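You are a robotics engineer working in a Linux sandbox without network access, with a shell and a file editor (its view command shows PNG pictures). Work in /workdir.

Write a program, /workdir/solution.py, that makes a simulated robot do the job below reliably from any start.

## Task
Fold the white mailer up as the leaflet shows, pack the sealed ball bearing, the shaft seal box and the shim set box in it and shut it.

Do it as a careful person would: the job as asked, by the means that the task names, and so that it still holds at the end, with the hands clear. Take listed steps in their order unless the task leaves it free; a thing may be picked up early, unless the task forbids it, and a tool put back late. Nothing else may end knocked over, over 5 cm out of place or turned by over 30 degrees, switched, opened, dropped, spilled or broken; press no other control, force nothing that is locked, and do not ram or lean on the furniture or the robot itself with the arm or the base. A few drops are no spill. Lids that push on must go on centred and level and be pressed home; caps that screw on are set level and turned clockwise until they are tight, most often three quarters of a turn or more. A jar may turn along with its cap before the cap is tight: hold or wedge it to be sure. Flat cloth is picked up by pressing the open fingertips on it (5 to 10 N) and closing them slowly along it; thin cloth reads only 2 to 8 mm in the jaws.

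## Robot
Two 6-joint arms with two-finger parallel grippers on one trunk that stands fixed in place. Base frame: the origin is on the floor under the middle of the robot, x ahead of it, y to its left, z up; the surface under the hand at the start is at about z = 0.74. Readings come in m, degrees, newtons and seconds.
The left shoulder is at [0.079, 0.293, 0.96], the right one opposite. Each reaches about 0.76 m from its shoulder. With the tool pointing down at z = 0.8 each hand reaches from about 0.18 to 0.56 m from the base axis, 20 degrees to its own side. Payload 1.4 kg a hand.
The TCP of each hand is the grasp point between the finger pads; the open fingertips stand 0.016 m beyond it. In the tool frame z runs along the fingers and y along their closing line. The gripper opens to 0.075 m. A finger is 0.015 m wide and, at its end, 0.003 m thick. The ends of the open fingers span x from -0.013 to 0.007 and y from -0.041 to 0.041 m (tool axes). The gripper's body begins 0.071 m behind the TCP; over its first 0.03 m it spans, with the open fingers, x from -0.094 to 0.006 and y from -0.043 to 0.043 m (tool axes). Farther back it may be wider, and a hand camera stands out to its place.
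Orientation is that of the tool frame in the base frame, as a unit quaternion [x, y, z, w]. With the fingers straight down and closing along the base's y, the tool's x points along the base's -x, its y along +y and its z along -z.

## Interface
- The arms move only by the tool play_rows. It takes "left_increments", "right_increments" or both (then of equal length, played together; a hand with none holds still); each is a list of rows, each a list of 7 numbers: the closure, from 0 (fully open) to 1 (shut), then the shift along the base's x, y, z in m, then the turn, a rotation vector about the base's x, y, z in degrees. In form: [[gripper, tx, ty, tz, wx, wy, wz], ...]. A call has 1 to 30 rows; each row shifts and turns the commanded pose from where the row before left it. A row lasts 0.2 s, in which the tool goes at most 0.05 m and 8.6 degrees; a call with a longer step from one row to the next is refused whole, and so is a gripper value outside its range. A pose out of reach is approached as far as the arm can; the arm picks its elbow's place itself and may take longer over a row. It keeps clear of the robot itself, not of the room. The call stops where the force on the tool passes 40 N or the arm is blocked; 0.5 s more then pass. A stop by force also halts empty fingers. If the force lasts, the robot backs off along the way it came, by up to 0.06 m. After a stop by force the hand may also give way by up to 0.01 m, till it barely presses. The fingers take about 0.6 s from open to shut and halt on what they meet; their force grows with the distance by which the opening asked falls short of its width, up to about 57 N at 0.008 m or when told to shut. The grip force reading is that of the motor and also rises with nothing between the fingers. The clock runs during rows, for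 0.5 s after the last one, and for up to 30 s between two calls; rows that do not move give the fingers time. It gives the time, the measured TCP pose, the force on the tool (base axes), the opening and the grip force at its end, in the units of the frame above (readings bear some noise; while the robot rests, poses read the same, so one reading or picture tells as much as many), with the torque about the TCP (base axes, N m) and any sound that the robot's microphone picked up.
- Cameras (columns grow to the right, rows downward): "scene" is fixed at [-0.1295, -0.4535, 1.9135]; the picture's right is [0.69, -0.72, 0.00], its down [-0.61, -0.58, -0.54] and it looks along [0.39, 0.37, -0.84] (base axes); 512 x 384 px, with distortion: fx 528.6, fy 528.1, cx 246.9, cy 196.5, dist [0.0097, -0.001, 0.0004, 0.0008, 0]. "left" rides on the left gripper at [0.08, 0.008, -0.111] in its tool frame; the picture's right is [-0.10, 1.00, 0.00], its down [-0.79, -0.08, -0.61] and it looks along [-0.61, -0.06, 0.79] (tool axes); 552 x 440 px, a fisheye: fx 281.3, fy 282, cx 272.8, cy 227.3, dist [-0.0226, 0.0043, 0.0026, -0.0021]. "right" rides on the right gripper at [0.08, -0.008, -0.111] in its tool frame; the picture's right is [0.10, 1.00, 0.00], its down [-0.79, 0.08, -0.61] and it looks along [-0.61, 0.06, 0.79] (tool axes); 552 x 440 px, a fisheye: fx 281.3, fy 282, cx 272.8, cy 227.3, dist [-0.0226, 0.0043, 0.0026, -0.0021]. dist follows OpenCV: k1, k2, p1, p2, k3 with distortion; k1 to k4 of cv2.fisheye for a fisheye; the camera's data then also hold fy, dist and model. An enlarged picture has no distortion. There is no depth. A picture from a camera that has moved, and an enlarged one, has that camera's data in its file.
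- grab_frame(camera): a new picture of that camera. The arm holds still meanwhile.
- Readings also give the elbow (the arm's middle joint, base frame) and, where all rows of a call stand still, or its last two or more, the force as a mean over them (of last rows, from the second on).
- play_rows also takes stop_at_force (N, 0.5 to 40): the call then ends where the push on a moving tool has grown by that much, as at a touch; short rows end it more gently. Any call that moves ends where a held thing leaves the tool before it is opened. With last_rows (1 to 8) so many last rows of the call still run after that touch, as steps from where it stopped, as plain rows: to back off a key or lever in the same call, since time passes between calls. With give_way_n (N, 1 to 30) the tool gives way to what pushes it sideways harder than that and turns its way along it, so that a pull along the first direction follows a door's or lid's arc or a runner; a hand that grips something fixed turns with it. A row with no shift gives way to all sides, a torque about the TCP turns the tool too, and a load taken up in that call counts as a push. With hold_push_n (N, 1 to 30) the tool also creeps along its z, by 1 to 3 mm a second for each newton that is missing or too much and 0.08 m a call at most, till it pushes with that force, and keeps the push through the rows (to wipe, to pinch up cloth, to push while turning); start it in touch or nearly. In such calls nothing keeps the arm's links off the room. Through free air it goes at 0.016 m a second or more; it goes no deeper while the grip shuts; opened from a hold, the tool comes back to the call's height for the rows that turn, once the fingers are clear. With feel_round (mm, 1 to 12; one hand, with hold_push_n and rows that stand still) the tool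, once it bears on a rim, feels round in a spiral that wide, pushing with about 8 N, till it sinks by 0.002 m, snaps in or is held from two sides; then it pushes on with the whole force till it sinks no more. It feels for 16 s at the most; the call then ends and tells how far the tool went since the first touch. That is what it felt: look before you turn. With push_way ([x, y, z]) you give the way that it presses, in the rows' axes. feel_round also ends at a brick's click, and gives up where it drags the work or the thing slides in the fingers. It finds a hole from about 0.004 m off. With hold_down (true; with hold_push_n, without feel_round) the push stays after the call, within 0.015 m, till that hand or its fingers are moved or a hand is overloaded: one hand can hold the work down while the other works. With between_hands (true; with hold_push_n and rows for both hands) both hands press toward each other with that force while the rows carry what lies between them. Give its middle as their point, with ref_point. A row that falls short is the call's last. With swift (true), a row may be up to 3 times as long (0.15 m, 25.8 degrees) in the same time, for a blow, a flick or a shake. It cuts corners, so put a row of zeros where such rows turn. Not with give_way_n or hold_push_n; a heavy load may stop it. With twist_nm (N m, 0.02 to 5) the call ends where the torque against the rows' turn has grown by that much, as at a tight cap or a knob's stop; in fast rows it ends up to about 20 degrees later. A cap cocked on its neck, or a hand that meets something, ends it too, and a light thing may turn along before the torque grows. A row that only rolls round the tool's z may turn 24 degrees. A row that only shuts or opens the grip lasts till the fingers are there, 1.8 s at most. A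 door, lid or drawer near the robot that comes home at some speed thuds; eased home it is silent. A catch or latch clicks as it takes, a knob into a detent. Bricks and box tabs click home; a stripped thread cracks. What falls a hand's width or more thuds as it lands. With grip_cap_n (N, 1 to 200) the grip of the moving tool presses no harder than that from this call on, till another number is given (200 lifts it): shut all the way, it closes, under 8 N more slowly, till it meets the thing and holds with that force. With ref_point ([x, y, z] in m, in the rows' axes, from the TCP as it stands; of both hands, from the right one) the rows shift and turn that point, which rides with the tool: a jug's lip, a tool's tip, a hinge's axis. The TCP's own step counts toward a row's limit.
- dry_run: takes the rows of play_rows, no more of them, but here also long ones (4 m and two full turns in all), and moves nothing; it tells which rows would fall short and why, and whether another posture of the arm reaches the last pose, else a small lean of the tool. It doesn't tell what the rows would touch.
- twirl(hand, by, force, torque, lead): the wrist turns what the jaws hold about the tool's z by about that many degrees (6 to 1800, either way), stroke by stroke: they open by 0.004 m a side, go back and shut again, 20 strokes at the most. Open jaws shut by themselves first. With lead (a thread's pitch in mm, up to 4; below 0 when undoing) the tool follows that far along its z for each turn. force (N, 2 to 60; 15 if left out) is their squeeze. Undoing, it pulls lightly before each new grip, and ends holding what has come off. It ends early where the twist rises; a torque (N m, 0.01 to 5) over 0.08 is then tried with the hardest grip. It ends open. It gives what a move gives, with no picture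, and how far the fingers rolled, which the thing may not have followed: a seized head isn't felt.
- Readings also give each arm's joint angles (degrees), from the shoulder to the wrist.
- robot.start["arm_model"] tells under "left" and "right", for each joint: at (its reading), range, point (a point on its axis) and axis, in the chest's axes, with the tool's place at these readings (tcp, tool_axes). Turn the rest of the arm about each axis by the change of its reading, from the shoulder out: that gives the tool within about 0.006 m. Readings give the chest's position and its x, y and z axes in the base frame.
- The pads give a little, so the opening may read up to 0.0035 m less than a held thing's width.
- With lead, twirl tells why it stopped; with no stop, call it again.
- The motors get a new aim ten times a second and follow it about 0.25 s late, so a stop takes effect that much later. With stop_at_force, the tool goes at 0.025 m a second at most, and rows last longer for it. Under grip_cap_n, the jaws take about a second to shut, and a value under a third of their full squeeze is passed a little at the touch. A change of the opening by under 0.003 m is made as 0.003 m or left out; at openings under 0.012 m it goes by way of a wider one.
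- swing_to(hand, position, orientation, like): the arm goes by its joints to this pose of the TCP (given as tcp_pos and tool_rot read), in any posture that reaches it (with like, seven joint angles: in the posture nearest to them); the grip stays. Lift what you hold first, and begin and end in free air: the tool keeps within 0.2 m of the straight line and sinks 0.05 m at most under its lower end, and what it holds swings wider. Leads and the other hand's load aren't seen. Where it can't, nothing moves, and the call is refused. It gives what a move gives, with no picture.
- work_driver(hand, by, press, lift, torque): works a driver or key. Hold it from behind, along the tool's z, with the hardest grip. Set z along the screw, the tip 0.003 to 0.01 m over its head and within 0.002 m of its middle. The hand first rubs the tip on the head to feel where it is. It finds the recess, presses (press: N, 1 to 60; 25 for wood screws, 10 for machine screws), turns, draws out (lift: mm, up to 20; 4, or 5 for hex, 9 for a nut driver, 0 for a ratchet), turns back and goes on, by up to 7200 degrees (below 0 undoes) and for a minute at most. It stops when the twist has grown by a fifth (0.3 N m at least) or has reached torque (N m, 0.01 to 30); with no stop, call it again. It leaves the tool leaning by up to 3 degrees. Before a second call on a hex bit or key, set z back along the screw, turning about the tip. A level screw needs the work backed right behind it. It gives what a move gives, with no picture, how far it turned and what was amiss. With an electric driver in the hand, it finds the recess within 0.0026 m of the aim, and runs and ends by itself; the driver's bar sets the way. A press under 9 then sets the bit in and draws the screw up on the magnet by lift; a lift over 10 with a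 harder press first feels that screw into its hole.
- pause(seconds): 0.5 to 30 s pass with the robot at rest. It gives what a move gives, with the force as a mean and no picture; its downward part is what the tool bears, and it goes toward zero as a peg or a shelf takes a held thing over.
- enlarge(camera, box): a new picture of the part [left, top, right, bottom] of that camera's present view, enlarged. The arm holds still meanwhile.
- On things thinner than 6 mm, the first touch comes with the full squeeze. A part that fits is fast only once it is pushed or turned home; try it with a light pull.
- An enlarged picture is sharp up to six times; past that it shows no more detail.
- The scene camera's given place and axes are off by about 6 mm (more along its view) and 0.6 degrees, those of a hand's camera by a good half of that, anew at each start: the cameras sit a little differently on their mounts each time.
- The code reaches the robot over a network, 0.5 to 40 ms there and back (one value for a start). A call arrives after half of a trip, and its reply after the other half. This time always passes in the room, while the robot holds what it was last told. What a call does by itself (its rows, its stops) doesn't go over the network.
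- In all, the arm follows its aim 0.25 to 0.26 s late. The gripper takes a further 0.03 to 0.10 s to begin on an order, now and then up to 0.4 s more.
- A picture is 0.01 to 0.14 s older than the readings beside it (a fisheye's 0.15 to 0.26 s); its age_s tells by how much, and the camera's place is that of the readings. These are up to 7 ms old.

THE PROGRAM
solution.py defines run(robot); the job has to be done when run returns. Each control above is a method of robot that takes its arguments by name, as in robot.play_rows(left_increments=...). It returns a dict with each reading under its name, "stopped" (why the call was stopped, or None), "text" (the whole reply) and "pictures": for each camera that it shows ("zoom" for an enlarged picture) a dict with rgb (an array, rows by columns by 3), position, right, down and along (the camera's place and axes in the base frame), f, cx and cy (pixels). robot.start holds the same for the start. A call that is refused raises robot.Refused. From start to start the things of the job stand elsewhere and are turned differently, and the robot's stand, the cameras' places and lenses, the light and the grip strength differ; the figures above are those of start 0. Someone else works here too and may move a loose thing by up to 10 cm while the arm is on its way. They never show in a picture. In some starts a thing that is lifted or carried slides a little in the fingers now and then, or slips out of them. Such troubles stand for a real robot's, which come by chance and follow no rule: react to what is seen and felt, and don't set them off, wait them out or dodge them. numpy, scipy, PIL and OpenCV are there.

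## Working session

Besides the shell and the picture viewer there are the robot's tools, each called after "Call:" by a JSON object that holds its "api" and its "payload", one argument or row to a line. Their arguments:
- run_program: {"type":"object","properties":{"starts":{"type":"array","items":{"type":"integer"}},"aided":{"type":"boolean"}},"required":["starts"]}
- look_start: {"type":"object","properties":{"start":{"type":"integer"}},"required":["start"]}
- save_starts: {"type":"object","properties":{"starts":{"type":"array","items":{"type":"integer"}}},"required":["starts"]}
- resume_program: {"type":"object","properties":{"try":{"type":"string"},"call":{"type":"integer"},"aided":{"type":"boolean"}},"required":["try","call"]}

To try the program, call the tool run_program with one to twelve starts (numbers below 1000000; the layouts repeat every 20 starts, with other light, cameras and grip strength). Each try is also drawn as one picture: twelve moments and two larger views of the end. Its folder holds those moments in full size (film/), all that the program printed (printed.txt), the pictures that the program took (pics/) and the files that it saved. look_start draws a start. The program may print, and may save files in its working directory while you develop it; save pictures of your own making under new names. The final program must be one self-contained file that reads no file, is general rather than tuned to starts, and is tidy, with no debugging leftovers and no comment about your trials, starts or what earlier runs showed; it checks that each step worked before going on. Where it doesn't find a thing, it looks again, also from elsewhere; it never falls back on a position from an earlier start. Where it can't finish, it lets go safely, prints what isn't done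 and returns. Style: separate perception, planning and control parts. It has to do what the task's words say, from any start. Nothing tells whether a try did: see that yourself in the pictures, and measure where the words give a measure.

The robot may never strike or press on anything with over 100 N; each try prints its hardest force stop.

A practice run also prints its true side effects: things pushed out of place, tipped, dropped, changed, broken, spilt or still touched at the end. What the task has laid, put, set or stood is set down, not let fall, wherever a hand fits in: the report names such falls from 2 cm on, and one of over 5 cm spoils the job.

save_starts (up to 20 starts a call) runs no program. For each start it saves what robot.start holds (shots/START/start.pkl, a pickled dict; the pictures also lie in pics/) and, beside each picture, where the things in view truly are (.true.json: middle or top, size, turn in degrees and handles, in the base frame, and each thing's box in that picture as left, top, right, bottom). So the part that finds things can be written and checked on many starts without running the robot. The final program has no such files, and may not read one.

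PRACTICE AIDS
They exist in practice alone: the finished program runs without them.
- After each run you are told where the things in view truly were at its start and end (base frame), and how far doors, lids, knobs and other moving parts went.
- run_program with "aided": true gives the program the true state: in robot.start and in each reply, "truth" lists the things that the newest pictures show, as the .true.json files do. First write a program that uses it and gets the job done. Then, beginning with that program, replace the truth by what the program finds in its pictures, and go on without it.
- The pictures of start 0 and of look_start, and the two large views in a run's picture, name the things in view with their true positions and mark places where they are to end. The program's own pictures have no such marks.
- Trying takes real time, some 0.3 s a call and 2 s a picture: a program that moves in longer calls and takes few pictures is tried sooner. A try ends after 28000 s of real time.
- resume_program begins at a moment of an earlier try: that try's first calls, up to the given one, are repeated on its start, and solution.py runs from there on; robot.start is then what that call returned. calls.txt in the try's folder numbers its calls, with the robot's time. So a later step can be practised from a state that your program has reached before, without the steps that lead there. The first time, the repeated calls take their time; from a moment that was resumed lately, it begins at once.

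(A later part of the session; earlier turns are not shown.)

```bash
cd /workdir && cat lab.py exp.py
```

```text
"""dev harness: loads src/ parts, adds truth-based eyes, logging, checkpoints"""
import sys,glob,pickle,os,time,copy,inspect
sys.path.insert(0,'/workdir')
for _f in sorted(glob.glob('/workdir/src/[a-z]_*.py')): exec(compile(open(_f).read(),_f,'exec'),globals())
import dev
np.set_printoptions(precision=0,suppress=True,linewidth=170,floatmode='fixed')
AB=lambda n:''.join(w[0] for w in n.split()).upper()
class Tap:
    """wraps the robot: counts calls, logs notes and pictures"""
    def __init__(s,robot,out=None):
        s.robot=robot; s.Refused=robot.Refused; s.start=dict(robot.start); s.n=0; s.log=[]; s.truth={}; s.sim=bool(robot.start.get('sim')); s.tag=''; s.last=s.start; s.probe=None
        s.f=out or (sys.stdout if s.sim else open('log.txt','w')); s.resumed=s.start['time']>1 and not s.sim; s.seen={}
        s.upd(s.start)
    def p(s,*a): print(*a,file=s.f,flush=True)
    def upd(s,r):
        for t in r.get('truth') or []:
            n=t['name'].replace('white mailer ','').replace('tuck flap','tuck'); s.truth[n]=t
    def __getattr__(s,name):
        if name.startswith('__'): raise AttributeError(name)
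        def call(**k):
            r=getattr(s.robot,name)(**k); s.n+=1; s.upd(r); lite={a:b for a,b in r.items() if a not in('pictures','truth')}
            if name in('grab_frame','enlarge'): s.log.append(('pic',k['camera'],dict(list(r['pictures'].values())[0]),r.get('truth'),s.last,s.tag))
            elif name!='dry_run':
                s.last=lite; s.log.append(('move',lite,name,s.tag,k,s.probe() if s.probe else None))
                note=[x for x in r['text'].split('\n') if x and not x.startswith(('left_','right_','chest','time')) and 'allow a turn' not in x and 'stops so far' not in x]
                if note or r['stopped']: s.p('  NOTE',s.n,r['stopped'],str(note)[:300],[(a,b) for a,b in r.items() if 'sound' in a])
            return r
        return call
    def angles(s,before=None):
        t=s.truth['white mailer']; now={AB(n):round(x['now']) for n,x in sorted(s.truth.items()) if 'now' in x}
        now['box']=f"{t['centre'][0]*1e3:.0f},{t['centre'][1]*1e3:.0f},{t['centre'][2]*1e3-741:.0f},y{(t['yaw']+270)%360-180:.0f},t{t['tilt']:.0f}"
        for n in ('sealed ball bearing','shaft seal box','shim set box'):
            if n in s.truth:
                p=apply(inverse(dev.box_frame(s.truth)),s.truth[n]['centre'])/MM
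                if abs(p[0])<70 and abs(p[1])<100: now[n.split()[1]]=f"{p[0]:.0f},{p[1]:.0f},{p[2]:.0f}"
        old=before if before is not None else {}
        ch={k:v for k,v in now.items() if (v!=old.get(k) if isinstance(v,str) else abs(v-old.get(k,0))>1.5)}; old.update(ch)
        return ' '.join(f'{k}={v}' for k,v in ch.items())
    def save(s):
        if s.sim:
            ims=[]
            for l in s.log:
                if l[0]=='pic' and l[2]['rgb'] is not None: im=l[2]['rgb'].copy(); cv2.putText(im,l[5],(4,16),0,.5,(255,255,0),1); ims.append(im)
            if ims: dev.montage(ims[::max(1,-(-len(ims)//12))][-12:],4,'/workdir/tmp/a.png',.85)
        else: pickle.dump((s.start,s.log),open('log.pkl','wb'))
_jf=Arm.joints_for; WORST={}
def _jf2(s,goal,near):
    q,m=_jf(s,goal,near)
    if m>1.5e-3 and m>WORST.get(s.hand,(0,))[0]: WORST[s.hand]=(round(float(m),3),np.degrees(q).round().astype(int).tolist())
    return q,m
Arm.joints_for=_jf2
class TruthEyes:
    def __init__(s,tap): s.tap=tap; s.read()
    def read(s):
        s.frame=dev.box_frame(s.tap.truth); s.angles={n:s.tap.truth.get(n,{}).get('now',0.) for n in PANELS if n!='floor'}
        s.items={n:pose(rot_z(t['yaw']),t['centre']) for n,t in s.tap.truth.items() if n in('sealed ball bearing','shaft seal box','shim set box')}
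    def look(s,*cams):
        if s.tap.sim: s.tap.upd(dict(truth=s.tap.robot.truth(),time=0))
        else:
            for c in cams or ('scene','left','right'): s.tap.grab_frame(camera=c)
        s.read()
class Lab:
    """runs stages of the Job with per-call logging"""
    def __init__(s,robot,start_no=11,off=dev.OFF11,watch=None,out=None):
        s.tap=Tap(robot,out); s.arms=Arms(s.tap); s.done=[]; s.no=start_no; s.shown={}; s.watch=watch; s.draw=False; s.quiet=False; s.name=''
        if s.tap.sim: SAG[:]=0
        else:
            for h in HANDS: s.arms.arm[h].offset=np.radians(off[h])
        if s.tap.resumed:
            c=pickle.load(open(f"/workdir/ck/{start_no}_{s.key(s.tap.start)}.pkl",'rb')); s.restore(c); s.tap.upd(s.tap.start)
        s.tap.probe=lambda:{h:{k:copy.deepcopy(v) for k,v in s.arms.arm[h].__dict__.items() if k not in('chain','trail')} for h in HANDS}
        s.eyes=TruthEyes(s.tap); s.job=Job(s.arms,s.eyes); play=s.arms.play
        def logged(rows,**k):
            ok=play(rows,**k); fr=[f for f in inspect.stack(0) if f.filename.endswith(('e_job.py','exp.py'))]
            if not any(f.function=='settle' for f in inspect.stack(0)[:3]): s.see(f'{fr[0].function}:{fr[0].lineno}'+''.join(f" x{f.frame.f_locals['effort']:.1f}" for f in inspect.stack(0) if f.function=='follow') if fr else '',list(rows),fr[0].function if fr else '')
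            return ok
        s.arms.play=logged
    def key(s,r): return '%.1f_%d'%(r['time'],abs(round(1e3*(r['left_tcp_pos'][0]+3*r['right_tcp_pos'][1]))))
    def state(s): return dict(arms={h:{k:v for k,v in s.arms.arm[h].__dict__.items() if k!='chain'} for h in HANDS},done=list(s.done),truth=s.tap.truth,n=s.tap.n,reply=s.tap.last)
    def restore(s,c):
        for h in HANDS: s.arms.arm[h].__dict__.update(c['arms'][h])
        s.done=c['done']; s.tap.truth=c['truth']; s.tap.n=c['n']; s.arms.reply=c['reply']
    def see(s,tag,hands,fn):
        s.tap.tag=tag; a=s.arms; t=lambda P:apply(inverse(s.eyes.frame)@P,np.array(TIP)*MM)/MM; moving=fn in('go','park','let_go','hold')
        if s.tap.sim:
            s.tap.upd(dict(truth=s.tap.robot.truth(),time=0))
            if s.draw and not moving: s.tap.grab_frame(camera='scene')
        elif s.watch and not moving: s.tap.grab_frame(camera=s.watch if s.watch!='other' else OTHER[hands[0]])
        rep=s.tap.robot.report() if s.tap.sim else ''; i=lambda v:','.join(f'{x:.0f}' for x in v+.001)
        line=f"[{s.tap.n}] {tag.split(':')[-1] if not moving else fn} "+' '.join(f"{h[0]}({i(t(a.where(h)))}) e({i(t(a.where(h))-t(a.aim(h)))}) w{a.opening(h):.0f}" for h in hands)+' '+s.tap.angles(s.shown)+' '+rep+(f' REACH {WORST}' if WORST else '')
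        if not s.quiet or WORST or 'WARN' in rep: s.tap.p(line)
        WORST.clear()
    def stage(s,name,fn,*a):
        if name in s.done: return
        s.tap.p('--',name); fn(*a); s.done.append(name); s.tap.tag=name+' end'; s.eyes.look(); os.makedirs('/workdir/ck',exist_ok=True)
        if not s.tap.sim:
            s.arms.wait(.5); pickle.dump(s.state(),open(f"/workdir/ck/{s.no}_{s.key(s.arms.reply)}.pkl",'wb'))
        else: pickle.dump((s.state(),s.tap.robot.snap()),open(f'/workdir/ck/sim_{name}.pkl','wb'))
        s.tap.p(f'== {name} done: call {s.tap.n} t={s.arms.reply["time"]:.0f}',s.tap.angles())
from lab import *
def stages(L):
    J=L.job
    return [('wing',J.raise_wing),('back',J.fold_back_wall),('drag',lambda:J.drag(pose(place=[.365,0,.74]))),('front',J.fold_front_wall),
            ('earsR',J.fold_ears,'right'),('earsL',J.fold_ears,'left'),('rollL',J.roll_side,'left'),('rollR',J.roll_side,'right')]
UPTO=None; WATCH='other'
def run(robot):
    L=Lab(robot,watch=WATCH)
    try:
        for n,f,*a in stages(L):
            L.stage(n,f,*a)
            if n==UPTO: break
    finally: L.tap.save()
ITEMS=[('sealed ball bearing',(.477,.334),0),('shaft seal box',(.584,-.193),-78),('shim set box',(.42,-.291),17)]
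if __name__=='__main__':
    import sim,argparse
    p=argparse.ArgumentParser(); p.add_argument('first'); p.add_argument('last',nargs='?'); p.add_argument('-q',action='store_true'); p.add_argument('-v',default='-35,30'); a=p.parse_args()
    S=sim.Sim(pose=(.331,0,0),items=ITEMS); S.view=eval(a.v); L=Lab(S); L.draw=not a.q; L.quiet=a.q; st=stages(L); names=[s[0] for s in st]; i=names.index(a.first); j=names.index(a.last or a.first)
    if i:
        c,d=pickle.load(open(f'/workdir/ck/sim_{names[i-1]}.pkl','rb')); S.load(d); L.restore(c); L.eyes.look(); L.tap.angles(L.shown)
    try:
        for n,f,*k in st[i:j+1]: L.stage(n,f,*k)
    finally: L.tap.save()
```

```bash
cd /workdir && cat sim.py && cat tmp/replay.py tmp/id1.py show.py
```

```text
"""own rough offline model (from measurements) with a fake robot API, for checking motions"""
import mujoco, pickle, copy
from dev import *
from model import PANELS, NAMES, TH
from scipy.spatial import ConvexHull
f=lambda v:' '.join(f'{x:.6g}' for x in np.ravel(v))
def boxv(a,b): return np.array([[x,y,z] for x in (a[0],b[0]) for y in (a[1],b[1]) for z in (a[2],b[2])],float)
def cylv(c,r,z0,z1,n=10): return np.array([[c[0]+r*np.cos(t),c[1]+r*np.sin(t),z] for t in np.arange(n)*2*np.pi/n for z in (z0,z1)])
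FING=np.array([(-5,0,16),(7,0,16),(-5,2.6,16),(7,2.6,16),(7,0,-60),(7,24,-48),(7,24,-60),(-85,0,-52),(-85,24,-52),(-85,0,-60),(-85,24,-60)],float)
HAND={'palm':boxv((-94,-43,-88),(6,43,-62)),'motor':cylv((-44.5,0),29,-200,-88),'stick':boxv((-16,-5,-116),(70,5,-106)),'cam':boxv((68,-14,-124),(96,14,-96))}
HL={'F':190,'B':190,'L':175,'T':165,'FE':57,'BE':57,'O':123,'I':117,'W':110}
class Refused(Exception): pass
class Sim:
    Refused=Refused
    def __init__(s,pose=(.33,0,0),err=0.,seed=0,share=.62,stiff=1.2,mu=1.7,items=(),start=11):
        rng=np.random.default_rng(seed); st=pickle.load(open(f'/workdir/shots/{start}/start.pkl','rb')); s.model=st['arm_model']
        s.kin={h:Kin(st['arm_model'][h],np.array([0,0,.96])) for h in HANDS}; s.share=share
        s.off={h:np.radians(rng.normal(0,1,6)*err*np.array([.15,.1,.12,.3,.3,.3])) for h in HANDS}
        s.V={}; A=[]; act=[]; eq=[]; W=[]
        def mesh(n,V,extra=''): s.V[n]=np.array(V); A.append(f'<mesh name="{n}" vertex="{f(V)}"/>'); return f'<geom name="{n}" type="mesh" mesh="{n}" {extra}/>'
        for h,bit in zip(HANDS,(2,4)):
            K=s.kin[h]; x=''; ct=f'contype="{bit}" conaffinity="1" priority="1"'
            for j in range(6):
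                x+=f'<body name="{h}{j}" gravcomp="1"><inertial pos="{f(K.pt[min(j+1,5)])}" mass="{[.5,1,.7,.3,.3,.4][j]}" diaginertia=".001 .001 .001"/><joint name="{h}{j}" pos="{f(K.pt[j])}" axis="{f(K.ax[j])}" armature=".03" damping="{[5,5,5,1,1,1][j]}" frictionloss="{DEAD[j]*KP[j]}" solimpfriction=".999 .9999 .001" solreffriction=".004 1"/>'
                act.append(f'<position name="{h}{j}" joint="{h}{j}" kp="{KP[j]}"/>')
            for n,V in HAND.items(): x+=mesh(f'{h[0]}_{n}',ap(K.M,V/1e3),ct+' friction=".5"')
            for sg,n in ((1,'p'),(-1,'m')):
                x+=f'<body name="{h}{n}" gravcomp="1"><inertial pos="{f(K.M[:3,3])}" mass=".05" diaginertia="1e-5 1e-5 1e-5"/><joint name="{h}{n}" type="slide" axis="{f(sg*K.M[:3,1])}" range="0 .0375" solreflimit=".004 1" solimplimit=".99 .999 .001" damping="300" armature=".2"/>'+mesh(f'{h[0]}_f{n}',ap(K.M,FING*[1,sg,1]/1e3),ct+f' friction="{mu} .005" condim="4"')+'</body>'
                act.append(f'<position name="{h}{n}" joint="{h}{n}" kp="14000" forcerange="-57 57"/>')
            eq.append(f'<joint joint1="{h}p" joint2="{h}m" solref=".004 1" solimp=".99 .999 .001"/>'); W.append(x+'</body>'*6)
        s.hinges=[n for n in PANELS if n!='base']; s.M0=np.array([stiff*HL[n if n in HL else ('I' if n[1:]=='T' else n[1:])]/1e3 for n in s.hinges]); s.k=s.M0/np.radians(20); s.emax=np.full(len(s.k),np.radians(20))
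        def body(n):
            par,pt,ax,out=PANELS[n]; V=np.array([(u/1e3,v/1e3,z) for u,v in out for z in (0,TH)])
            if n[1:] in ('T','I'): V[:,1]=np.sign(V[:,1])*np.clip(abs(V[:,1]),*((.1615,.1679) if n[1]=='T' else (.168,.2287)))
            g=mesh('c_'+n,V,'density="1750" friction=".45"')
            if par is None: x=f'<body name="base" gravcomp=".9" pos="{pose[0]} {pose[1]} .74" euler="0 0 {np.radians(pose[2])}"><joint type="free" name="card" armature="0"/>'
            else:
                k=s.k[s.hinges.index(n)]; x=f'<body name="{n}" gravcomp=".9"><joint name="{n}" pos="{pt[0]/1e3} {pt[1]/1e3} {TH/2}" axis="{ax[0]} {ax[1]} 0" stiffness="{k}" damping="{k*.1}" armature="2e-5" frictionloss="{k*.06}" solimpfriction=".9999 .9999 .001" solreffriction=".004 1" range="-2.2 3.08"/>'
            return x+g+''.join(body(c) for c in PANELS if PANELS[c][0]==n)+'</body>'
        W.append(body('base')); s.items=[i[0] for i in items]
        for n,p,yaw in items:
            V,ms={'sealed ball bearing':(cylv((0,0),27.5,-10,10,16),.2),'shaft seal box':(boxv((-25,-25,-9),(25,25,9)),.03),'shim set box':(boxv((-35,-20,-8.5),(35,20,8.5)),.05)}[n]
            W.append(f'<body name="{n}" pos="{p[0]} {p[1]} .7505" euler="0 0 {np.radians(yaw)}"><freejoint/>'+mesh('i_'+n,V/1e3,f'mass="{ms}" friction=".45"')+'</body>')
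        xml=f'''<mujoco><compiler angle="radian" autolimits="true"/><option timestep=".001" integrator="implicitfast" cone="elliptic" impratio="10"/><default><geom solref=".005 1" solimp=".98 .995 .001"/></default><asset>{''.join(A)}</asset>
<worldbody><geom name="table" type="plane" size="1 1 .1" pos="0 0 .74" friction=".45"/>{''.join(W)}</worldbody><contact>{''.join(f'<exclude body1="base" body2="{a}{b}"/>' for a in 'lr' for b in ('FE','BE'))}</contact><equality>{''.join(eq)}</equality><actuator>{''.join(act)}</actuator></mujoco>'''
        s.m=m=mujoco.MjModel.from_xml_string(xml); s.d=d=mujoco.MjData(m)
        s.qa={h:[m.joint(f'{h}{j}').qposadr[0] for j in range(6)] for h in HANDS}; s.ca={h:m.actuator(f'{h}0').id for h in HANDS}
        s.ha=np.array([m.joint(n).qposadr[0] for n in s.hinges]); s.hj=np.array([m.joint(n).id for n in s.hinges]); s.hd=m.jnt_dofadr[s.hj]; n=len(s.ha); s.rest=np.zeros(n); s.anchor=np.zeros(n); s.sg=np.ones(n); s.latched=set()
        s.q={h:s.kin[h].q0.copy() for h in HANDS}; s.cmd={h:s.kin[h].M.copy() for h in HANDS}; s.w={h:.0375 for h in HANDS}
        for h in HANDS:
            d.qpos[s.qa[h]]=s.off[h]; d.ctrl[s.ca[h]:s.ca[h]+6]=s.off[h]; d.ctrl[s.ca[h]+6:s.ca[h]+8]=.0375
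            for n in 'pm': d.qpos[m.joint(h+n).qposadr[0]]=.0375
        s.ims=[]; s.touch={}; s.view=(-35,30); s.warn=set(); s.step(5); s.start=dict(s.read(),arm_model=s.model,truth=s.truth(),sim=True)
    def step(s,n=1):
        m,d=s.m,s.d
        for _ in range(n):
            mujoco.mj_step(m,d,20); th=d.qpos[s.ha]; y=np.radians(17)
            flip=(th-s.rest)*s.sg<-y; s.anchor[flip]=s.rest[flip]; s.sg[flip]*=-1
            s.rest=s.sg*np.maximum(s.sg*s.rest,s.sg*s.anchor+s.share*(s.sg*(th-s.anchor)-y)); m.qpos_spring[s.ha]=s.rest
            s.emax=np.maximum(s.emax,abs(th-s.rest)); k=s.M0*(.75+.25*s.emax/np.radians(45))/s.emax; m.jnt_stiffness[s.hj]=k; m.dof_damping[s.hd]=k*.1+2e-3; m.dof_frictionloss[s.hd]=k*.06
            for sd in 'lr':
                ix=[s.hinges.index(sd+c) for c in 'OTI']
                if sd not in s.latched and th[ix].sum()>4.3:
                    p=ap(inv(s.body('base')),ap(s.body(sd+'I'),[0,(.229 if sd=='l' else -.229),TH/2]))
                    if abs(abs(p[1])-.0917)<.003 and p[2]<.006 and abs(th[ix[0]]-np.pi/2)<.12: s.latched.add(sd)
                if sd in s.latched:
                    m.qpos_spring[s.ha[ix]]=np.pi/2
                    for i in ix: m.jnt_stiffness[m.joint(s.hinges[i]).id]=5; m.dof_damping[m.joint(s.hinges[i]).dofadr[0]]=.05
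    def contacts(s):
        out={}; F=np.zeros(6)
        for i in range(s.d.ncon):
            c=s.d.contact[i]; a,b=sorted(s.m.geom(g).name for g in c.geom)
            if b=='table' and a[0] in 'ci': continue
            mujoco.mj_contactForce(s.m,s.d,i,F); out[a+'|'+b]=out.get(a+'|'+b,0)+F[0]
        return out
    def body(s,n): b=s.d.body(n); return T(b.xmat.reshape(3,3),b.xpos)
    def read(s):
        r={'time':s.d.time,'stopped':None,'text':'','chest position':[0,0,.96]}
        for h in HANDS:
            q=s.d.qpos[s.qa[h]]+s.kin[h].q0-s.off[h]; M=s.kin[h].fk(q); a=np.zeros(7); a[J]=np.degrees(q)
            r.update({h+'_tcp_pos':M[:3,3].round(4),h+'_tool_rot':Rot.from_matrix(M[:3,:3]).as_quat(),h+'_joint angles':a.round(1),h+'_wrist_force':np.zeros(3),h+'_wrist_torque':np.zeros(3),h+'_gripper_width':round(float(s.d.joint(h+'p').qpos[0]+s.d.joint(h+'m').qpos[0]),4)})
        return r
    def truth(s):
        B=s.body('base'); yaw=lambda M:float(np.degrees(np.arctan2(M[1,0],M[0,0])))
        t=[{'name':'white mailer','centre':ap(B,[0,0,TH/2]).round(3).tolist(),'yaw':round(yaw(B)-90),'tilt':round(np.degrees(np.arccos(min(1,B[2,2]))))}]
        t+=[{'name':'white mailer '+NAMES[n],'now':float(np.degrees(s.d.qpos[a]))} for n,a in zip(s.hinges,s.ha)]
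        return t+[{'name':n,'centre':s.body(n)[:3,3].round(3).tolist(),'yaw':round(yaw(s.body(n))),'tilt':round(np.degrees(np.arccos(min(1,s.body(n)[2,2]))))} for n in s.items]
    def clear(s):
        segs={}
        for h in HANDS:
            M,p,a=s.kin[h].chain(s.q[h]); L=[(p[2],p[3],.035),(p[3],p[4],.04),(ap(M,[-.0445,0,-.19]),ap(M,[-.0445,0,-.09]),.03),(p[4],p[4]-a[4]*.05*np.sign(a[4]@(p[5]-p[4])),.035)]
            P=[(x+(y-x)*t,r) for x,y,r in L for t in np.linspace(0,1,6)]+[(x,0.) for x in ap(M,[[x,y,z] for x in (-.094,-.044,.006) for y in (-.043,0,.043) for z in (-.06,-.088)]+[[0,0,.016],[.04,0,-.111]])]+[(ap(M,[.082,0,-.111]),.014)]
            segs[h]=(np.array([x for x,r in P]),np.array([r for x,r in P]))
            X,r=segs[h]
            if ((X[:,0]-r<.165)&(X[:,2]-r<.895)).any(): s.warn.add('plank '+h)
            if ((X[:,2]-r<.745)&(r>.02)).any(): s.warn.add('table '+h)
        (X,r),(Y,q)=segs['left'],segs['right']; return (np.linalg.norm(X[:,None]-Y,axis=2)-r[:,None]-q).min()
    def play_rows(s,left_increments=None,right_increments=None,grip_cap_n=None,**kw):
        rows={h:v for h,v in (('left',left_increments),('right',right_increments)) if v}; n=len(list(rows.values())[0]); d=s.d; gap=1
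        for h in rows:
            if grip_cap_n: s.m.actuator_forcerange[s.ca[h]+6:s.ca[h]+8,0]=-min(57,grip_cap_n)
        for i in range(n):
            q0=dict(s.q); wg={}
            for h,R in rows.items():
                r=np.array(R[i]); C=s.cmd[h]; s.cmd[h]=T(rvd(r[4:])@C[:3,:3],C[:3,3]+r[1:4]); s.q[h],e=s.kin[h].ik(s.cmd[h],s.q[h]); wg[h]=(1-r[0])*.0375-(.004 if r[0]>=1 else 0)
                if e>2e-3: s.warn.add('reach '+h)
            for k in range(10):
                for h in rows:
                    d.ctrl[s.ca[h]:s.ca[h]+6]=q0[h]+(s.q[h]-q0[h])*(k+1)/10-s.kin[h].q0+s.off[h]; s.w[h]+=np.clip(wg[h]-s.w[h],-.00125,.00125); d.ctrl[s.ca[h]+6:s.ca[h]+8]=s.w[h]
                s.step()
            gap=min(gap,s.clear())
            for k,v in s.contacts().items(): s.touch[k]=max(v,s.touch.get(k,0))
        for k in range(25):
            for h in rows: s.w[h]+=np.clip(wg[h]-s.w[h],-.00125,.00125); d.ctrl[s.ca[h]+6:s.ca[h]+8]=s.w[h]
            s.step()
        if gap<.03: s.warn.add(f'arms {gap*1e3:.0f}')
        return s.read()
    def pause(s,seconds): s.step(10); return s.read()
    def grab_frame(s,camera): return dict(s.read(),truth=s.truth(),pictures={camera:{'rgb':s.render()}})
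    def report(s):
        t=' '.join(f'{k.replace("c_","").replace("base","b").replace("table","tb").replace("_f","")}:{v:.0f}' for k,v in s.touch.items() if v>.5 and 'fm|' +k[-4:-2]+'fp' not in k)+(' WARN '+str(s.warn) if s.warn else ''); s.touch={}; s.warn=set(); return t
    def render(s,W=420,H=360,sc=900):
        az,el=np.radians(s.view); fw=np.array([np.cos(el)*np.cos(az),np.cos(el)*np.sin(az),-np.sin(el)]); rt=unit(np.cross(fw,[0,0,1])); R=np.array([rt,np.cross(fw,rt),fw]); c=s.body('base')[:3,3]+[.03,0,.07]
        im=np.full((H,W,3),(50,95,65),np.uint8); zb=np.full((H,W),9.); idb=np.zeros((H,W),int)
        if not hasattr(s,'hull'): s.hull={n:ConvexHull(V) for n,V in s.V.items()}
        for gi,(n,V) in enumerate(s.V.items()):
            M=s.body(s.m.body(s.m.geom(n).bodyid[0]).name); X=(ap(M,V)-c)@R.T; P=X[:,:2]*sc+[W/2,H/2]; col=np.array({'c':(240,235,220),'l':(90,110,200),'r':(200,100,90),'i':(220,200,40)}[n[0]])
            for t,e in zip(s.hull[n].simplices,s.hull[n].equations):
                N=R@M[:3,:3]@e[:3]
                if N[2]>-1e-3: continue
                x0,y0=np.maximum(P[t].min(0).astype(int),0); x1,y1=np.minimum(P[t].max(0).astype(int)+2,[W,H])
                if x1<=x0 or y1<=y0: continue
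                mk=np.zeros((y1-y0,x1-x0),np.uint8); cv2.fillConvexPoly(mk,((P[t]-[x0,y0])*16).astype(np.int32),1,shift=4); yy,xx=np.mgrid[y0:y1,x0:x1]
                z=np.clip(X[t[0],2]-(N[0]*(xx-P[t[0],0])+N[1]*(yy-P[t[0],1]))/sc/N[2],X[t,2].min(),X[t,2].max()); k=(mk>0)&(z<zb[y0:y1,x0:x1])
                zb[y0:y1,x0:x1][k]=z[k]; idb[y0:y1,x0:x1][k]=gi+1; im[y0:y1,x0:x1][k]=col*(.55+.45*max(0,N@unit([.4,-.6,-.7])))
        im[1:,1:][(idb[1:,1:]!=idb[:-1,1:])|(idb[1:,1:]!=idb[1:,:-1])]=20
        return im
    KEEP=('rest','anchor','sg','latched','emax','q','cmd','w')
    def snap(s): return copy.deepcopy(dict(qpos=s.d.qpos,qvel=s.d.qvel,ctrl=s.d.ctrl,time=s.d.time,**{k:getattr(s,k) for k in s.KEEP}))
    def load(s,c):
        s.d.qpos[:]=c['qpos']; s.d.qvel[:]=c['qvel']; s.d.ctrl[:]=c['ctrl']; s.d.time=c['time']
        for k in s.KEEP: setattr(s,k,c[k])
        s.m.qpos_spring[s.ha]=s.rest; mujoco.mj_forward(s.m,s.d)
    def swing_to(s,hand,position,orientation,like=None): return s.read()
if __name__=='__main__':
    t=time.time(); s=Sim(); s.step(100); print(time.time()-t); t=time.time(); s.step(100); print('2 s sim:',time.time()-t,s.truth()[:3]); montage([s.render()],1,'/workdir/tmp/a.png')
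import sys; sys.path.insert(0,'/workdir')
import os; os.chdir('/workdir/tmp')
from exp import *
st,log=pickle.load(open('/workdir/runs/021_start11/log.pkl','rb'))
class R:
    Refused=Exception; start=st; i=0
    def __getattr__(s,n):
        def f(**k):
            l=log[s.i]; s.i+=1
            if l[0]=='pic': return dict(pictures={l[1]:l[2]},truth=l[3])
            assert l[2]==n,(l[2],n,s.i); return l[1]
        return f
run(R())
import sys; sys.path.insert(0,'/workdir')
from lab import *
np.set_printoptions(precision=1)
st,log=pickle.load(open('/workdir/tmp/log.pkl','rb'))
for h in HANDS:
    C=Chain(st['arm_model'][h],np.array([0,0,.96])); n=0; print(h)
    for l in log:
        n+=1
        if l[0]!='move' or l[2]!='play_rows' or h+'_increments' not in l[4] or n>137: continue
        a=l[5][h]
        if a['load'].any(): continue
        q=read_joints(l[1],h); qc=C.solve(a['command'],q)[0]; d=apart(C.forward(q),read_pose(l[1],h))
        print(n,np.degrees(q).round().astype(int),'side',a['side'].round().astype(int),'q-cmd',np.degrees(q-qc),'tg',C.sag(q)[1:]/SAG[1:],'%.1f'%(d[0]*1e3))
import sys; sys.path.insert(0,'/workdir')
from dev import *
import argparse
a=argparse.ArgumentParser(); a.add_argument('-r',default=None); a.add_argument('-i',default=None); a.add_argument('-c',default=None); a.add_argument('-n',type=int,default=4); a.add_argument('-s',type=float,default=.7); a.add_argument('-crop',default=None); a.add_argument('-t',default=None); a=a.parse_args()
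import glob
run=last_run() if a.r is None else glob.glob(f'/workdir/runs/{a.r}*')[0]
st,log=pickle.load(open(run+'/log.pkl','rb'))
P=[l for l in log if l[0]=='pic' and (a.c is None or l[1] in a.c.split(',')) and (a.t is None or l[5] in a.t.split(','))]
idx=list(range(len(P)))
if a.i: idx=eval('idx['+a.i+']') if ':' in a.i else [idx[int(x)] for x in a.i.split(',')]
ims=[]
for i in idx:
    im=P[i][2]['rgb'].copy()
    if a.crop: x0,y0,x1,y1=map(int,a.crop.split(',')); im=im[y0:y1,x0:x1].copy()
    cv2.putText(im,f'{i} {P[i][1][0]} {P[i][5]}',(4,18),0,.6,(255,255,0),2); ims.append(im)
montage(ims,a.n,'/workdir/tmp/a.png',a.s); print(run,len(P))
```

```bash
cd /workdir && cat dev.py model.py tmp/cal2.py
```

```text
import numpy as np, pickle, os, sys, time, json
from scipy.spatial.transform import Rotation as Rot
import cv2
np.set_printoptions(precision=4, suppress=True, linewidth=170)
HANDS=('left','right')
def rv(v): return Rot.from_rotvec(np.asarray(v,float)).as_matrix()
def rvd(v): return rv(np.radians(v))
def logR(R): return Rot.from_matrix(R).as_rotvec()
def T(R=np.eye(3),p=(0,0,0)):
    M=np.eye(4); M[:3,:3]=R; M[:3,3]=p; return M
def inv(M): return T(M[:3,:3].T,-M[:3,:3].T@M[:3,3])
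def ap(M,P): return np.asarray(P,float)@M[:3,:3].T+M[:3,3]
def unit(v): v=np.asarray(v,float); return v/np.linalg.norm(v)
def frame(z,x):
    z=unit(z); x=np.asarray(x,float); x=unit(x-z*(x@z)); return np.column_stack([x,np.cross(z,x),z])
DOWN=frame([0,0,-1],[-1,0,0])
def Rz(d): return rvd([0,0,d])
def Ry(d): return rvd([0,d,0])
def Rx(d): return rvd([d,0,0])
J=[0,1,3,4,5,6]
class Kin:
    def __init__(s,m,chest):
        s.q0=np.radians(np.array(m['at'])[J]); s.lim=np.radians(np.array(m['range'])[J])
        s.pt=np.array(m['point'])[J]+chest; s.ax=np.array([unit(m['axis'][j]) for j in J])
        U,_,V=np.linalg.svd(np.array(m['tool_axes']).T)
        s.M=T(U@V,np.array(m['tcp'])+chest)
    def chain(s,q):
        G=np.eye(4); pts=[];axs=[]
        for i in range(6):
            pts.append(ap(G,s.pt[i])); axs.append(G[:3,:3]@s.ax[i])
            R=cv2.Rodrigues(s.ax[i]*(q[i]-s.q0[i]))[0]; G=G@T(R,s.pt[i]-R@s.pt[i])
        return G@s.M,np.array(pts),np.array(axs)
    def fk(s,q): return s.chain(q)[0]
    def jac(s,q):
        M,p,a=s.chain(q); return M,np.vstack([np.cross(a,M[:3,3]-p).T,a.T])
    def ik(s,G,q=None,it=60):
        q=s.q0.copy() if q is None else q.copy()
        W=np.array([1,1,1,.2,.2,.2])
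        for _ in range(it):
            M,Jm=s.jac(q); e=np.r_[G[:3,3]-M[:3,3],cv2.Rodrigues(G[:3,:3]@M[:3,:3].T)[0].ravel()]*W
            if np.linalg.norm(e)<2e-5: break
            Jw=Jm*W[:,None]; d=np.linalg.solve(Jw.T@Jw+1e-5*np.eye(6),Jw.T@e)
            d*=min(1,0.4/max(1e-9,abs(d).max())); q=np.clip(q+d,s.lim[:,0],s.lim[:,1])
        return q,np.linalg.norm(e)
def read_pose(r,h): return T(Rot.from_quat(r[h+'_tool_rot']).as_matrix(),r[h+'_tcp_pos'])
def read_q(r,h): return np.radians(np.array(r[h+'_joint angles'])[J])
def cam_pose(p):
    U,_,V=np.linalg.svd(np.column_stack([p['right'],p['down'],p['along']])); return T(U@V,p['position'])
def project(p,P,C=None):
    C=cam_pose(p) if C is None else C
    X=ap(inv(C),P); m=p.get('model'); k=p.get('dist')
    if m=='fisheye':
        r=np.hypot(X[...,0],X[...,1])+1e-12; t=np.arctan2(r,X[...,2]); t2=t*t
        d=t*(1+t2*(k[0]+t2*(k[1]+t2*(k[2]+t2*k[3]))))/r; x=X[...,0]*d; y=X[...,1]*d
    else:
        z=np.maximum(X[...,2],1e-3); x=X[...,0]/z; y=X[...,1]/z
        if m=='radial':
            r2=x*x+y*y; d=1+r2*(k[0]+r2*(k[1]+r2*k[4]))
            x,y=x*d+2*k[2]*x*y+k[3]*(r2+2*x*x), y*d+k[2]*(r2+2*y*y)+2*k[3]*x*y
    return np.stack([p['f']*x+p['cx'],p.get('fy',p['f'])*y+p['cy']],-1)
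def lerpT(A,B,t):
    return T(rv(t*logR(B[:3,:3]@A[:3,:3].T))@A[:3,:3],A[:3,3]*(1-t)+B[:3,3]*t)
class Dev:
    def __init__(s,robot,state=None):
        s.robot=robot; s.r=robot.start; s.log=[]; s.f=open('log.txt','w'); s.truth={}; s.n=0
        s.cmd={h:read_pose(s.r,h) for h in HANDS}; s.g={h:round(1-s.r[h+'_gripper_width']/0.075,2) for h in HANDS}
        s.g={h:min(1,max(0,v)) for h,v in s.g.items()}
        if 'arm_model' in s.r: s.kin={h:Kin(s.r['arm_model'][h],np.array(s.r['chest position'])) for h in HANDS}
        s.upd(s.r)
    def p(s,*a): print(*a,file=s.f,flush=True)
    def upd(s,r):
        for t in r.get('truth',[]) or []: s.truth[t['name'].replace('white mailer ','')]=t
    def pose(s,h): return read_pose(s.r,h)
    def F(s,h): return np.array(s.r[h+'_wrist_force'])
    def rows(s,h,poses,gs):
        out=[];A=s.cmd[h]
        for B,g in zip(poses,gs):
            out.append([float(g)]+list(map(float,B[:3,3]-A[:3,3]))+list(map(float,np.degrees(logR(B[:3,:3]@A[:3,:3].T))))); A=B
        return out
    def play(s,paths,grips=None,**kw):
        n=max(len(v) for v in paths.values()); grips=grips or {}
        for i in range(0,n,30):
            a={};end={}
            for h,P in paths.items():
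                P=(list(P)+[P[-1]]*n)[:n][i:i+30]; g=grips.get(h,s.g[h]); g=[g]*n if np.isscalar(g) else (list(g)+[g[-1]]*n)[:n]
                a[h+'_increments']=s.rows(h,P,g[i:i+30]); end[h]=(P[-1],g[i:i+30][-1])
            r=s.robot.play_rows(**a,**kw); s.r=r; s.n+=1
            for h in paths: s.cmd[h],s.g[h]=end[h]
            s.log.append(('move',{k:v for k,v in r.items() if k not in('pictures','truth')},dict(s.cmd),kw))
            note=[x for x in r['text'].split('\n') if not x.startswith(('left_','right_','chest','time')) and 'allow a turn' not in x]
            if note: s.p('  NOTE',note)
            if any('out of reach' in x for x in note): r['stopped']=r['stopped'] or 'reach'
            if r['stopped']:
                s.p('  STOPPED',r['stopped'])
                for h in paths: s.cmd[h]=s.pose(h)
                break
        return s.r
    def seg(s,A,B,step=0.03,deg=7):
        n=int(max(1,np.ceil(max(np.linalg.norm(B[:3,3]-A[:3,3])/step,np.degrees(np.linalg.norm(logR(B[:3,:3]@A[:3,:3].T)))/deg)-1e-6)))
        return [lerpT(A,B,(i+1)/n) for i in range(n)]
    def via(s,h,Ts,step=0.03,deg=7):
        out=[];A=s.cmd[h]
        for B in Ts: out+=s.seg(A,B,step,deg); A=B
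        return out
    def go(s,step=0.03,deg=7,grips=None,kw={},**tg):
        return s.play({h:s.via(h,v if isinstance(v,list) else [v],step,deg) for h,v in tg.items()},grips,**kw)
    def settle(s,h,G,n=3,tol=0.0012):
        for _ in range(n):
            M=s.pose(h); e=G[:3,3]-M[:3,3]
            if np.linalg.norm(e)<tol: break
            C=s.cmd[h].copy(); C[:3,3]+=e; C[:3,:3]=rv(0.7*logR(G[:3,:3]@M[:3,:3].T))@C[:3,:3]; s.go(**{h:C})
    def grip(s,h,g,n=3,**kw): return s.play({h:[s.cmd[h]]*n},{h:g},**kw)
    def pic(s,cam,box=None,tag=''):
        r=s.robot.grab_frame(camera=cam) if box is None else s.robot.enlarge(camera=cam,box=[int(b) for b in box])
        s.upd(r); p=dict(list(r['pictures'].values())[0]); s.n+=1
        s.log.append(('pic',cam,p,r.get('truth'),{k:v for k,v in s.r.items() if k not in('pictures','truth')},tag)); return p
    def angles(s):
        ab=lambda n:''.join(w[0] for w in n.split()).upper()
        return ' '.join(f"{ab(n)}={t['now']:.0f}" for n,t in s.truth.items() if 'now' in t and abs(t['now'])>0.5)+f" box {s.truth['white mailer']['centre']} {s.truth['white mailer']['yaw']} t{s.truth['white mailer']['tilt']}"
    def save(s): pickle.dump((s.robot.start,s.log),open('log.pkl','wb'))
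def box_frame(truth):
    t=truth['white mailer']; return T(Rz(t['yaw']+90),[t['centre'][0],t['centre'][1],0.74])
def montage(ims,cols,path,scale=1):
    h=max(i.shape[0] for i in ims); w=max(i.shape[1] for i in ims); rows=-(-len(ims)//cols)
    M=np.zeros((rows*h,cols*w,3),np.uint8)
    for k,i in enumerate(ims): M[k//cols*h:k//cols*h+i.shape[0],k%cols*w:k%cols*w+i.shape[1]]=i[...,:3]
    if scale!=1: M=cv2.resize(M,None,fx=scale,fy=scale,interpolation=cv2.INTER_AREA if scale<1 else cv2.INTER_CUBIC)
    cv2.imwrite(path,M[...,::-1])
def last_run():
    import glob; return sorted(glob.glob('/workdir/runs/*'))[-1]

KP=np.array([75,75,75,10,10,10.]); DEAD=np.radians([0.35,1.4,0.9,0.8,1.0,0.6]); SAG=np.radians([0,.03,.08,1.0,1.0,.8])
def grav(K,q):
    M,p,a=K.chain(q); ms=[(1.5,(p[1]+p[2])/2,1),(1.0,(p[2]+p[3])/2,2),(.45,p[3],3),(.4,p[4],4),(.7,ap(M,[-.04,0,-.1]),5)]
    return np.array([sum(np.cross(c-p[j],[0,0,-9.81*m])@a[j] for m,c,l in ms if l>=j) for j in range(6)])
class Ctl(Dev):
    """true-pose control with joint friction feed-forward"""
    def __init__(s,robot,off,start=None):
        super().__init__(robot)
        st=pickle.load(open(f'/workdir/shots/{start}/start.pkl','rb')) if 'arm_model' not in robot.start else robot.start
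        s.kin={h:Kin(st['arm_model'][h],np.array(st['chest position'])) for h in HANDS}
        s.off={h:np.radians(off[h]) for h in HANDS}
        s.qd={h:read_q(s.r,h) for h in HANDS}; s.dir={h:np.zeros(6) for h in HANDS}; s.bias={h:np.zeros(6) for h in HANDS}
        s.force={h:np.zeros(3) for h in HANDS}; s.pt={h:np.array([0,0,.016]) for h in HANDS}
        s.goal={h:s.true(h) for h in HANDS}; s.B=box_frame(s.truth) if 'white mailer' in s.truth else None
    def true(s,h,q=None):
        q=read_q(s.r,h) if q is None else q; K=s.kin[h]; return K.fk(q+s.off[h]+SAG*grav(K,q))
    def solve(s,h,G,q):
        K=s.kin[h]; e=s.off[h]+SAG*grav(K,q); qt,err=K.ik(G,q+e); q=qt-e
        if err>2e-3 or (q<K.lim[:,0]+.02).any() or (q>K.lim[:,1]-.02).any(): s.p('  REACH',h,round(err,4),np.degrees(q).round(0))
        return np.clip(q,K.lim[:,0]+.03,K.lim[:,1]-.03)
    def mv(s,step=0.02,deg=5,grips=None,kw={},ff=True,force={},**tg):
        paths={}
        for h,Ts in tg.items():
            Ts=Ts if isinstance(Ts,list) else [Ts]; A=s.goal[h]; P=[]
            for G in Ts: P+=s.seg(A,G,step,deg); A=G
            s.goal[h]=A; out=[]; q=s.qd[h]; last=s.cmd[h]
            F0=s.force[h]; F1=s.B[:3,:3]@np.array(force[h],float) if h in force else F0; s.force[h]=F1
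            if h in force: P=P+[P[-1]]*max(0,3-len(P))
            for i,G in enumerate(P):
                qn=s.solve(h,G,q); dq=qn-q; q=qn
                if ff: s.dir[h]=np.clip(s.dir[h]+dq/np.radians(.15),-1,1)
                F=F0+(F1-F0)*min(1,(i+1)/3); M,Jm=s.kin[h].jac(q); tau=Jm.T@np.r_[F,np.cross(M[:3,:3]@s.pt[h],F)]
                C=s.kin[h].fk(q+DEAD*s.dir[h]+s.bias[h]+tau/KP); out+=s.seg(last,C,.045,8); last=C
            s.qd[h]=q; paths[h]=out
        r=s.play(paths,grips,**kw)
        if r['stopped']:
            for h in tg: s.sync(h)
        return r
    def sync(s,h):
        s.qd[h]=read_q(s.r,h); s.dir[h]=np.zeros(6); s.bias[h]=np.zeros(6); s.goal[h]=s.true(h); s.cmd[h]=s.pose(h)
    def fix(s,*hs,n=3,tol=0.001):
        for _ in range(n):
            paths={}
            for h in hs:
                e=s.qd[h]-read_q(s.r,h)
                if np.linalg.norm(s.true(h)[:3,3]-s.goal[h][:3,3])<tol: continue
                for j in range(6):
                    if abs(e[j])<np.radians(.12): continue
                    if np.sign(e[j])*s.dir[h][j]>.99: s.bias[h][j]+=e[j]*.9
                    else: s.dir[h][j]=np.sign(e[j]); s.bias[h][j]+=e[j]*.3
                paths[h]=s.seg(s.cmd[h],s.kin[h].fk(s.qd[h]+DEAD*s.dir[h]+s.bias[h]),.045,8); paths[h]+=paths[h][-1:]
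            if not paths: break
            s.play(paths)
    def tip(s,h,pt=(0,0,.016)): return ap(inv(s.B),ap(s.true(h),pt))*1e3
    def at(s,R,p,pt=(0,0,.016)):
        R=s.B[:3,:3]@R; return T(R,ap(s.B,np.array(p)/1e3)-R@np.array(pt))
    def st(s,tag,h,pt=(0,0,.016),cam=None):
        if cam:
            for c in cam.split(): s.pic(c,tag=tag)
        s.p(f"{tag} {h[0]} tip {s.tip(h,pt).round(1)} goal {(ap(inv(s.B),ap(s.goal[h],pt))*1e3).round(0)} F {s.F(h)} w {s.r[h+'_gripper_width']}",s.angles() if cam else '')
OFF11={'left':[-1.1,0.5,-0.6,2.7,2.9,0.3],'right':[-0.1,-1.0,0.9,-1.6,-0.3,-0.4]}
from dev import *
from scipy.ndimage import map_coordinates
TH=0.0026
def mir(P): return [(u,-v) for u,v in P][::-1]
def sym(P): return P+mir(P)
def flipu(P): return [(-u,v) for u,v in P][::-1]
EAR=[(64.6,94.8),(122,94.8),(120.1,127.5),(106,152.3),(69,152.3),(64.6,148.2)]
WING=[(127.2,86.8),(237.4,86.8),(218.3,140.7),(176.6,140.7),(161.8,132),(150.8,124.2),(139.6,114.2),(132.6,105.2),(128.4,96.2)]
# name: parent, hinge point, hinge axis, outline
PANELS={'base':(None,None,None,[(-61.5,-98.3),(61.5,-98.3),(61.5,98.3),(-61.5,98.3)]),
 'F':('base',(-61.5,0),(0,1),sym([(-113.3,0.01),(-115,6.4),(-119,10.2),(-124.2,11.5),(-124.2,95),(-61.5,95)])[::-1]),
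 'B':('base',(61.5,0),(0,-1),[(61.5,-95),(124.8,-95),(124.8,95),(61.5,95)]),
 'L':('B',(124.8,0),(0,-1),[(124.8,-87.3),(244,-87.3),(244,87.3),(124.8,87.3)]),
 'T':('L',(244,0),(0,-1),sym([(300.6,60.6),(298.8,69.2),(293.8,76.6),(286.6,81.2),(278.4,82.7),(244,82.7)]))}
for s,sg in (('l',1),('r',-1)):
    f=(lambda P:P) if sg>0 else mir
    PANELS[s+'FE']=('F',(0,sg*94.8),(sg,0),f(flipu(EAR)))
    PANELS[s+'BE']=('B',(0,sg*94.8),(sg,0),f(EAR))
    PANELS[s+'O']=('base',(0,sg*98.3),(sg,0),f([(-61.5,98.3),(61.5,98.3),(62.8,104.5),(62.8,161.4),(-62.8,161.4),(-62.8,104.5)]))
    PANELS[s+'T']=(s+'O',(0,sg*161.4),(sg,0),f([(-58.6,161.4),(58.6,161.4),(58.5,168),(-58.5,168)]))
    PANELS[s+'I']=(s+'T',(0,sg*168),(sg,0),f([(-58.5,168),(58.5,168),(55.8,228.9),(-55.8,228.9)]))
    PANELS[s+'W']=('L',(0,sg*86.8),(sg,0),f(WING))
NAMES={'F':'front wall','B':'back wall','L':'lid','T':'tuck'}
for s,w in (('l','left'),('r','right')):
    NAMES.update({s+'FE':w+' front ear',s+'BE':w+' back ear',s+'O':w+' outer wall',s+'T':w+' wall top',s+'I':w+' inner wall',s+'W':w+' lid wing'})
def panel_frames(ang):
    Fr={'base':np.eye(4)}
    for n,(par,pt,ax,_) in PANELS.items():
        if par is None: continue
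        R=rvd(np.array([*ax,0.])*ang.get(n,0)); p=np.array([pt[0]/1e3,pt[1]/1e3,TH/2]); Fr[n]=Fr[par]@T(R,p-R@p)
    return Fr
HALF=[(-113.3,0),(-115,6.4),(-119,10.2),(-124.2,11.5),(-124.2,95),(-122,96.5),(-120.1,127.5),(-106,152.3),(-69,152.3),(-64.6,148.2),None,(-62.8,153),(-62.8,161.4),(-58.6,162),(-55.8,228.9),(-45,228.9),None,(-19,228.9),(19,228.9),None,(45,228.9),(55.8,228.9),(58.6,162),(62.8,161.4),(62.8,153),None,(64.6,148.2),(69,152.3),(106,152.3),(120.1,127.5),(121.3,108),None,(132.6,105.2),(139.6,114.2),(150.8,124.2),(161.8,132),(176.6,140.7),(218.3,140.7),(237.2,88),(244,87.3),None,(246,82.7),(278.4,82.7),(286.6,81.2),(293.8,76.6),(298.8,69.2),(300.6,60.6),(300.6,0)]
def outline_samples(step=5.):
    P=[];N=[]
    for a,b in zip(HALF[:-1],HALF[1:]):
        if a is None or b is None: continue
        a=np.array(a);b=np.array(b);L=np.linalg.norm(b-a); n=int(round(L/step))
        t=(b-a)/L
        for i in range(n):
            p=a+(b-a)*(i+.5)/n
            for sg in (1,-1): P.append([p[0]/1e3,sg*p[1]/1e3,TH]); N.append([-t[1],sg*t[0],0])
    return np.array(P),np.array(N)
OP,ON=outline_samples()
def fit_flat(p,C,ranges=(30,20,12,8,5,3,3),show=None):
    """C: camera pose in box frame (initial). returns refined, rms px, n"""
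    rgb=p['rgb'].astype(np.float32); g=(rgb[...,0]+rgb[...,2])/2; g=cv2.GaussianBlur(g,(0,0),.7); H,W=g.shape
    for rg in ranges:
        q=project(p,OP,C); tq=project(p,OP+np.cross(ON,[0,0,1])*1e-3,C)-q; n=np.stack([-tq[:,1],tq[:,0]],1); n/=np.linalg.norm(n,axis=1)[:,None]
        n*=np.sign(((project(p,OP+ON*1e-3,C)-q)*n).sum(1))[:,None]
        s=np.arange(-rg-3,rg+3.01,.5); S=q[:,None]+n[:,None]*s[None,:,None]
        I=map_coordinates(g,[S[...,1],S[...,0]],order=1,mode='nearest')
        Gm=map_coordinates(rgb[...,1],[S[...,1],S[...,0]],order=1,mode='nearest')
        hi=np.percentile(g,90)
        d=(I[:,:-4]-I[:,4:]); sc=s[2:-2]
        i=np.argmax(d[:,4:-4],1)+4; k=np.arange(len(q)); a,b,c=d[k,i-1],d[k,i],d[k,i+1]
        off=sc[i]+.5*np.clip(.5*(a-c)/np.minimum(a-2*b+c,-1e-6),-1,1)
        out=np.minimum(i+2+8,I.shape[1]-1)
        ok=(b>25)&(q[:,0]>4)&(q[:,0]<W-5)&(q[:,1]>4)&(q[:,1]<H-5)&(Gm[k,out]>I[k,out]*1.12)
        tgt=q+n*off[:,None]
        for it in range(4):
            q0=project(p,OP[ok],C); r=((q0-tgt[ok])*n[ok]).sum(1)
            Jm=np.stack([((project(p,OP[ok],C@T(rv(e[:3]),e[3:]))-q0)*n[ok]).sum(1)/1e-5 for e in np.eye(6)*1e-5],1)
            w=1/(1+(r/max(.5,rg/5))**2); A=Jm.T@(Jm*w[:,None])+np.diag([1,1,1,10,10,10])*rg*30
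            x=-np.linalg.solve(A,Jm.T@(w*r)); C=C@T(rv(x[:3]),x[3:])
    inl=abs(r)<1
    if show is not None:
        im=p['rgb'].copy()
        for a,o in zip(project(p,OP,C),ok): cv2.circle(im,tuple(int(round(z*8)) for z in a),6,(255,0,0) if o else (0,0,255),-1,shift=3)
        show.append(im)
    return C,float(np.sqrt(np.mean(r[inl]**2))),int(inl.sum()),int(ok.sum())
import sys; sys.path.insert(0,'/workdir')
from model import *
from scipy.optimize import least_squares
D=pickle.load(open('tmp/cal.pkl','rb'))
for run in sorted(set(d[0] for d in D)):
    st,log=pickle.load(open(f'runs/{run}/log.pkl','rb'))
    for h in HANDS:
        K=Kin(st['arm_model'][h],np.array(st['chest position']))
        S=[d for d in D if d[0]==run and d[1]==h and d[7]>100 and d[6]<.26]
        X=S[0][4]
        e=np.array([np.r_[(K.fk(d[2])[:3,3]-d[3][:3,3])*1e3,np.degrees(logR(K.fk(d[2])[:3,:3]@d[3][:3,:3].T))] for d in S])
        print(run,h,'fk vs read',e.mean(0).round(2),e.std(0).round(2),'Xstd',np.std([d[4][:3,3] for d in S],0)*1e3)
        def grav(q):
            M,p,a=K.chain(q); ms=[(1.5,(p[1]+p[2])/2,1),(1.0,(p[2]+p[3])/2,2),(.45,p[3],3),(.4,p[4],4),(.7,ap(M,[-.04,0,-.1]),5)]
            return np.array([sum(np.cross(c-p[j],[0,0,-9.81*m])@a[j] for m,c,l in ms if l>=j) for j in range(6)])
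        Gq=[grav(d[2]) for d in S]
        for mode in ('off','off+sag','off+sag+sign','off+scale'):
            def res(x,full=False):
                r=[];Xc=X@T(rv(x[6:9]),x[9:12]); W=T(Rz(np.degrees(x[12])),[x[13],x[14],0])
                for d,g in zip(S,Gq):
                    dq=x[:6].copy()
                    if 'sag' in mode: dq+=x[15:21]*g
                    if 'sign' in mode: dq+=x[21:27]*np.tanh(g/.05)
                    if 'scale' in mode: dq+=x[21:27]*(d[2]-K.q0)
                    Mt=K.fk(d[2]+dq)@inv(K.fk(d[2]))@d[3]; Mo=W@d[5]@inv(Xc)
                    r.append(np.r_[(Mt[:3,3]-Mo[:3,3])*1e3,np.degrees(logR(Mt[:3,:3]@Mo[:3,:3].T))*3])
                r=np.array(r)
                if full: return r
                return np.r_[r.ravel(),x[:6]/.05,x[6:9]/.007,x[9:12]/.003,x[12]/.005,x[13:15]/.001,x[15:]/.05]
            s=least_squares(res,np.zeros(27),x_scale='jac'); x=s.x; r=res(x,True)
            print('  ',mode,'rms mm',np.sqrt((r[:,:3]**2).mean(0)).round(2),'deg',(np.sqrt((r[:,3:]**2).mean(0))/3).round(2),'off',np.degrees(x[:6]).round(1),'cam',np.degrees(x[6:9]).round(1),(x[9:12]*1e3).round(1),'sag',np.degrees(x[15:21]).round(2) if 'sag' in mode else '',np.degrees(x[21:]).round(2) if mode[-4:] in('sign','cale') else '')
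```

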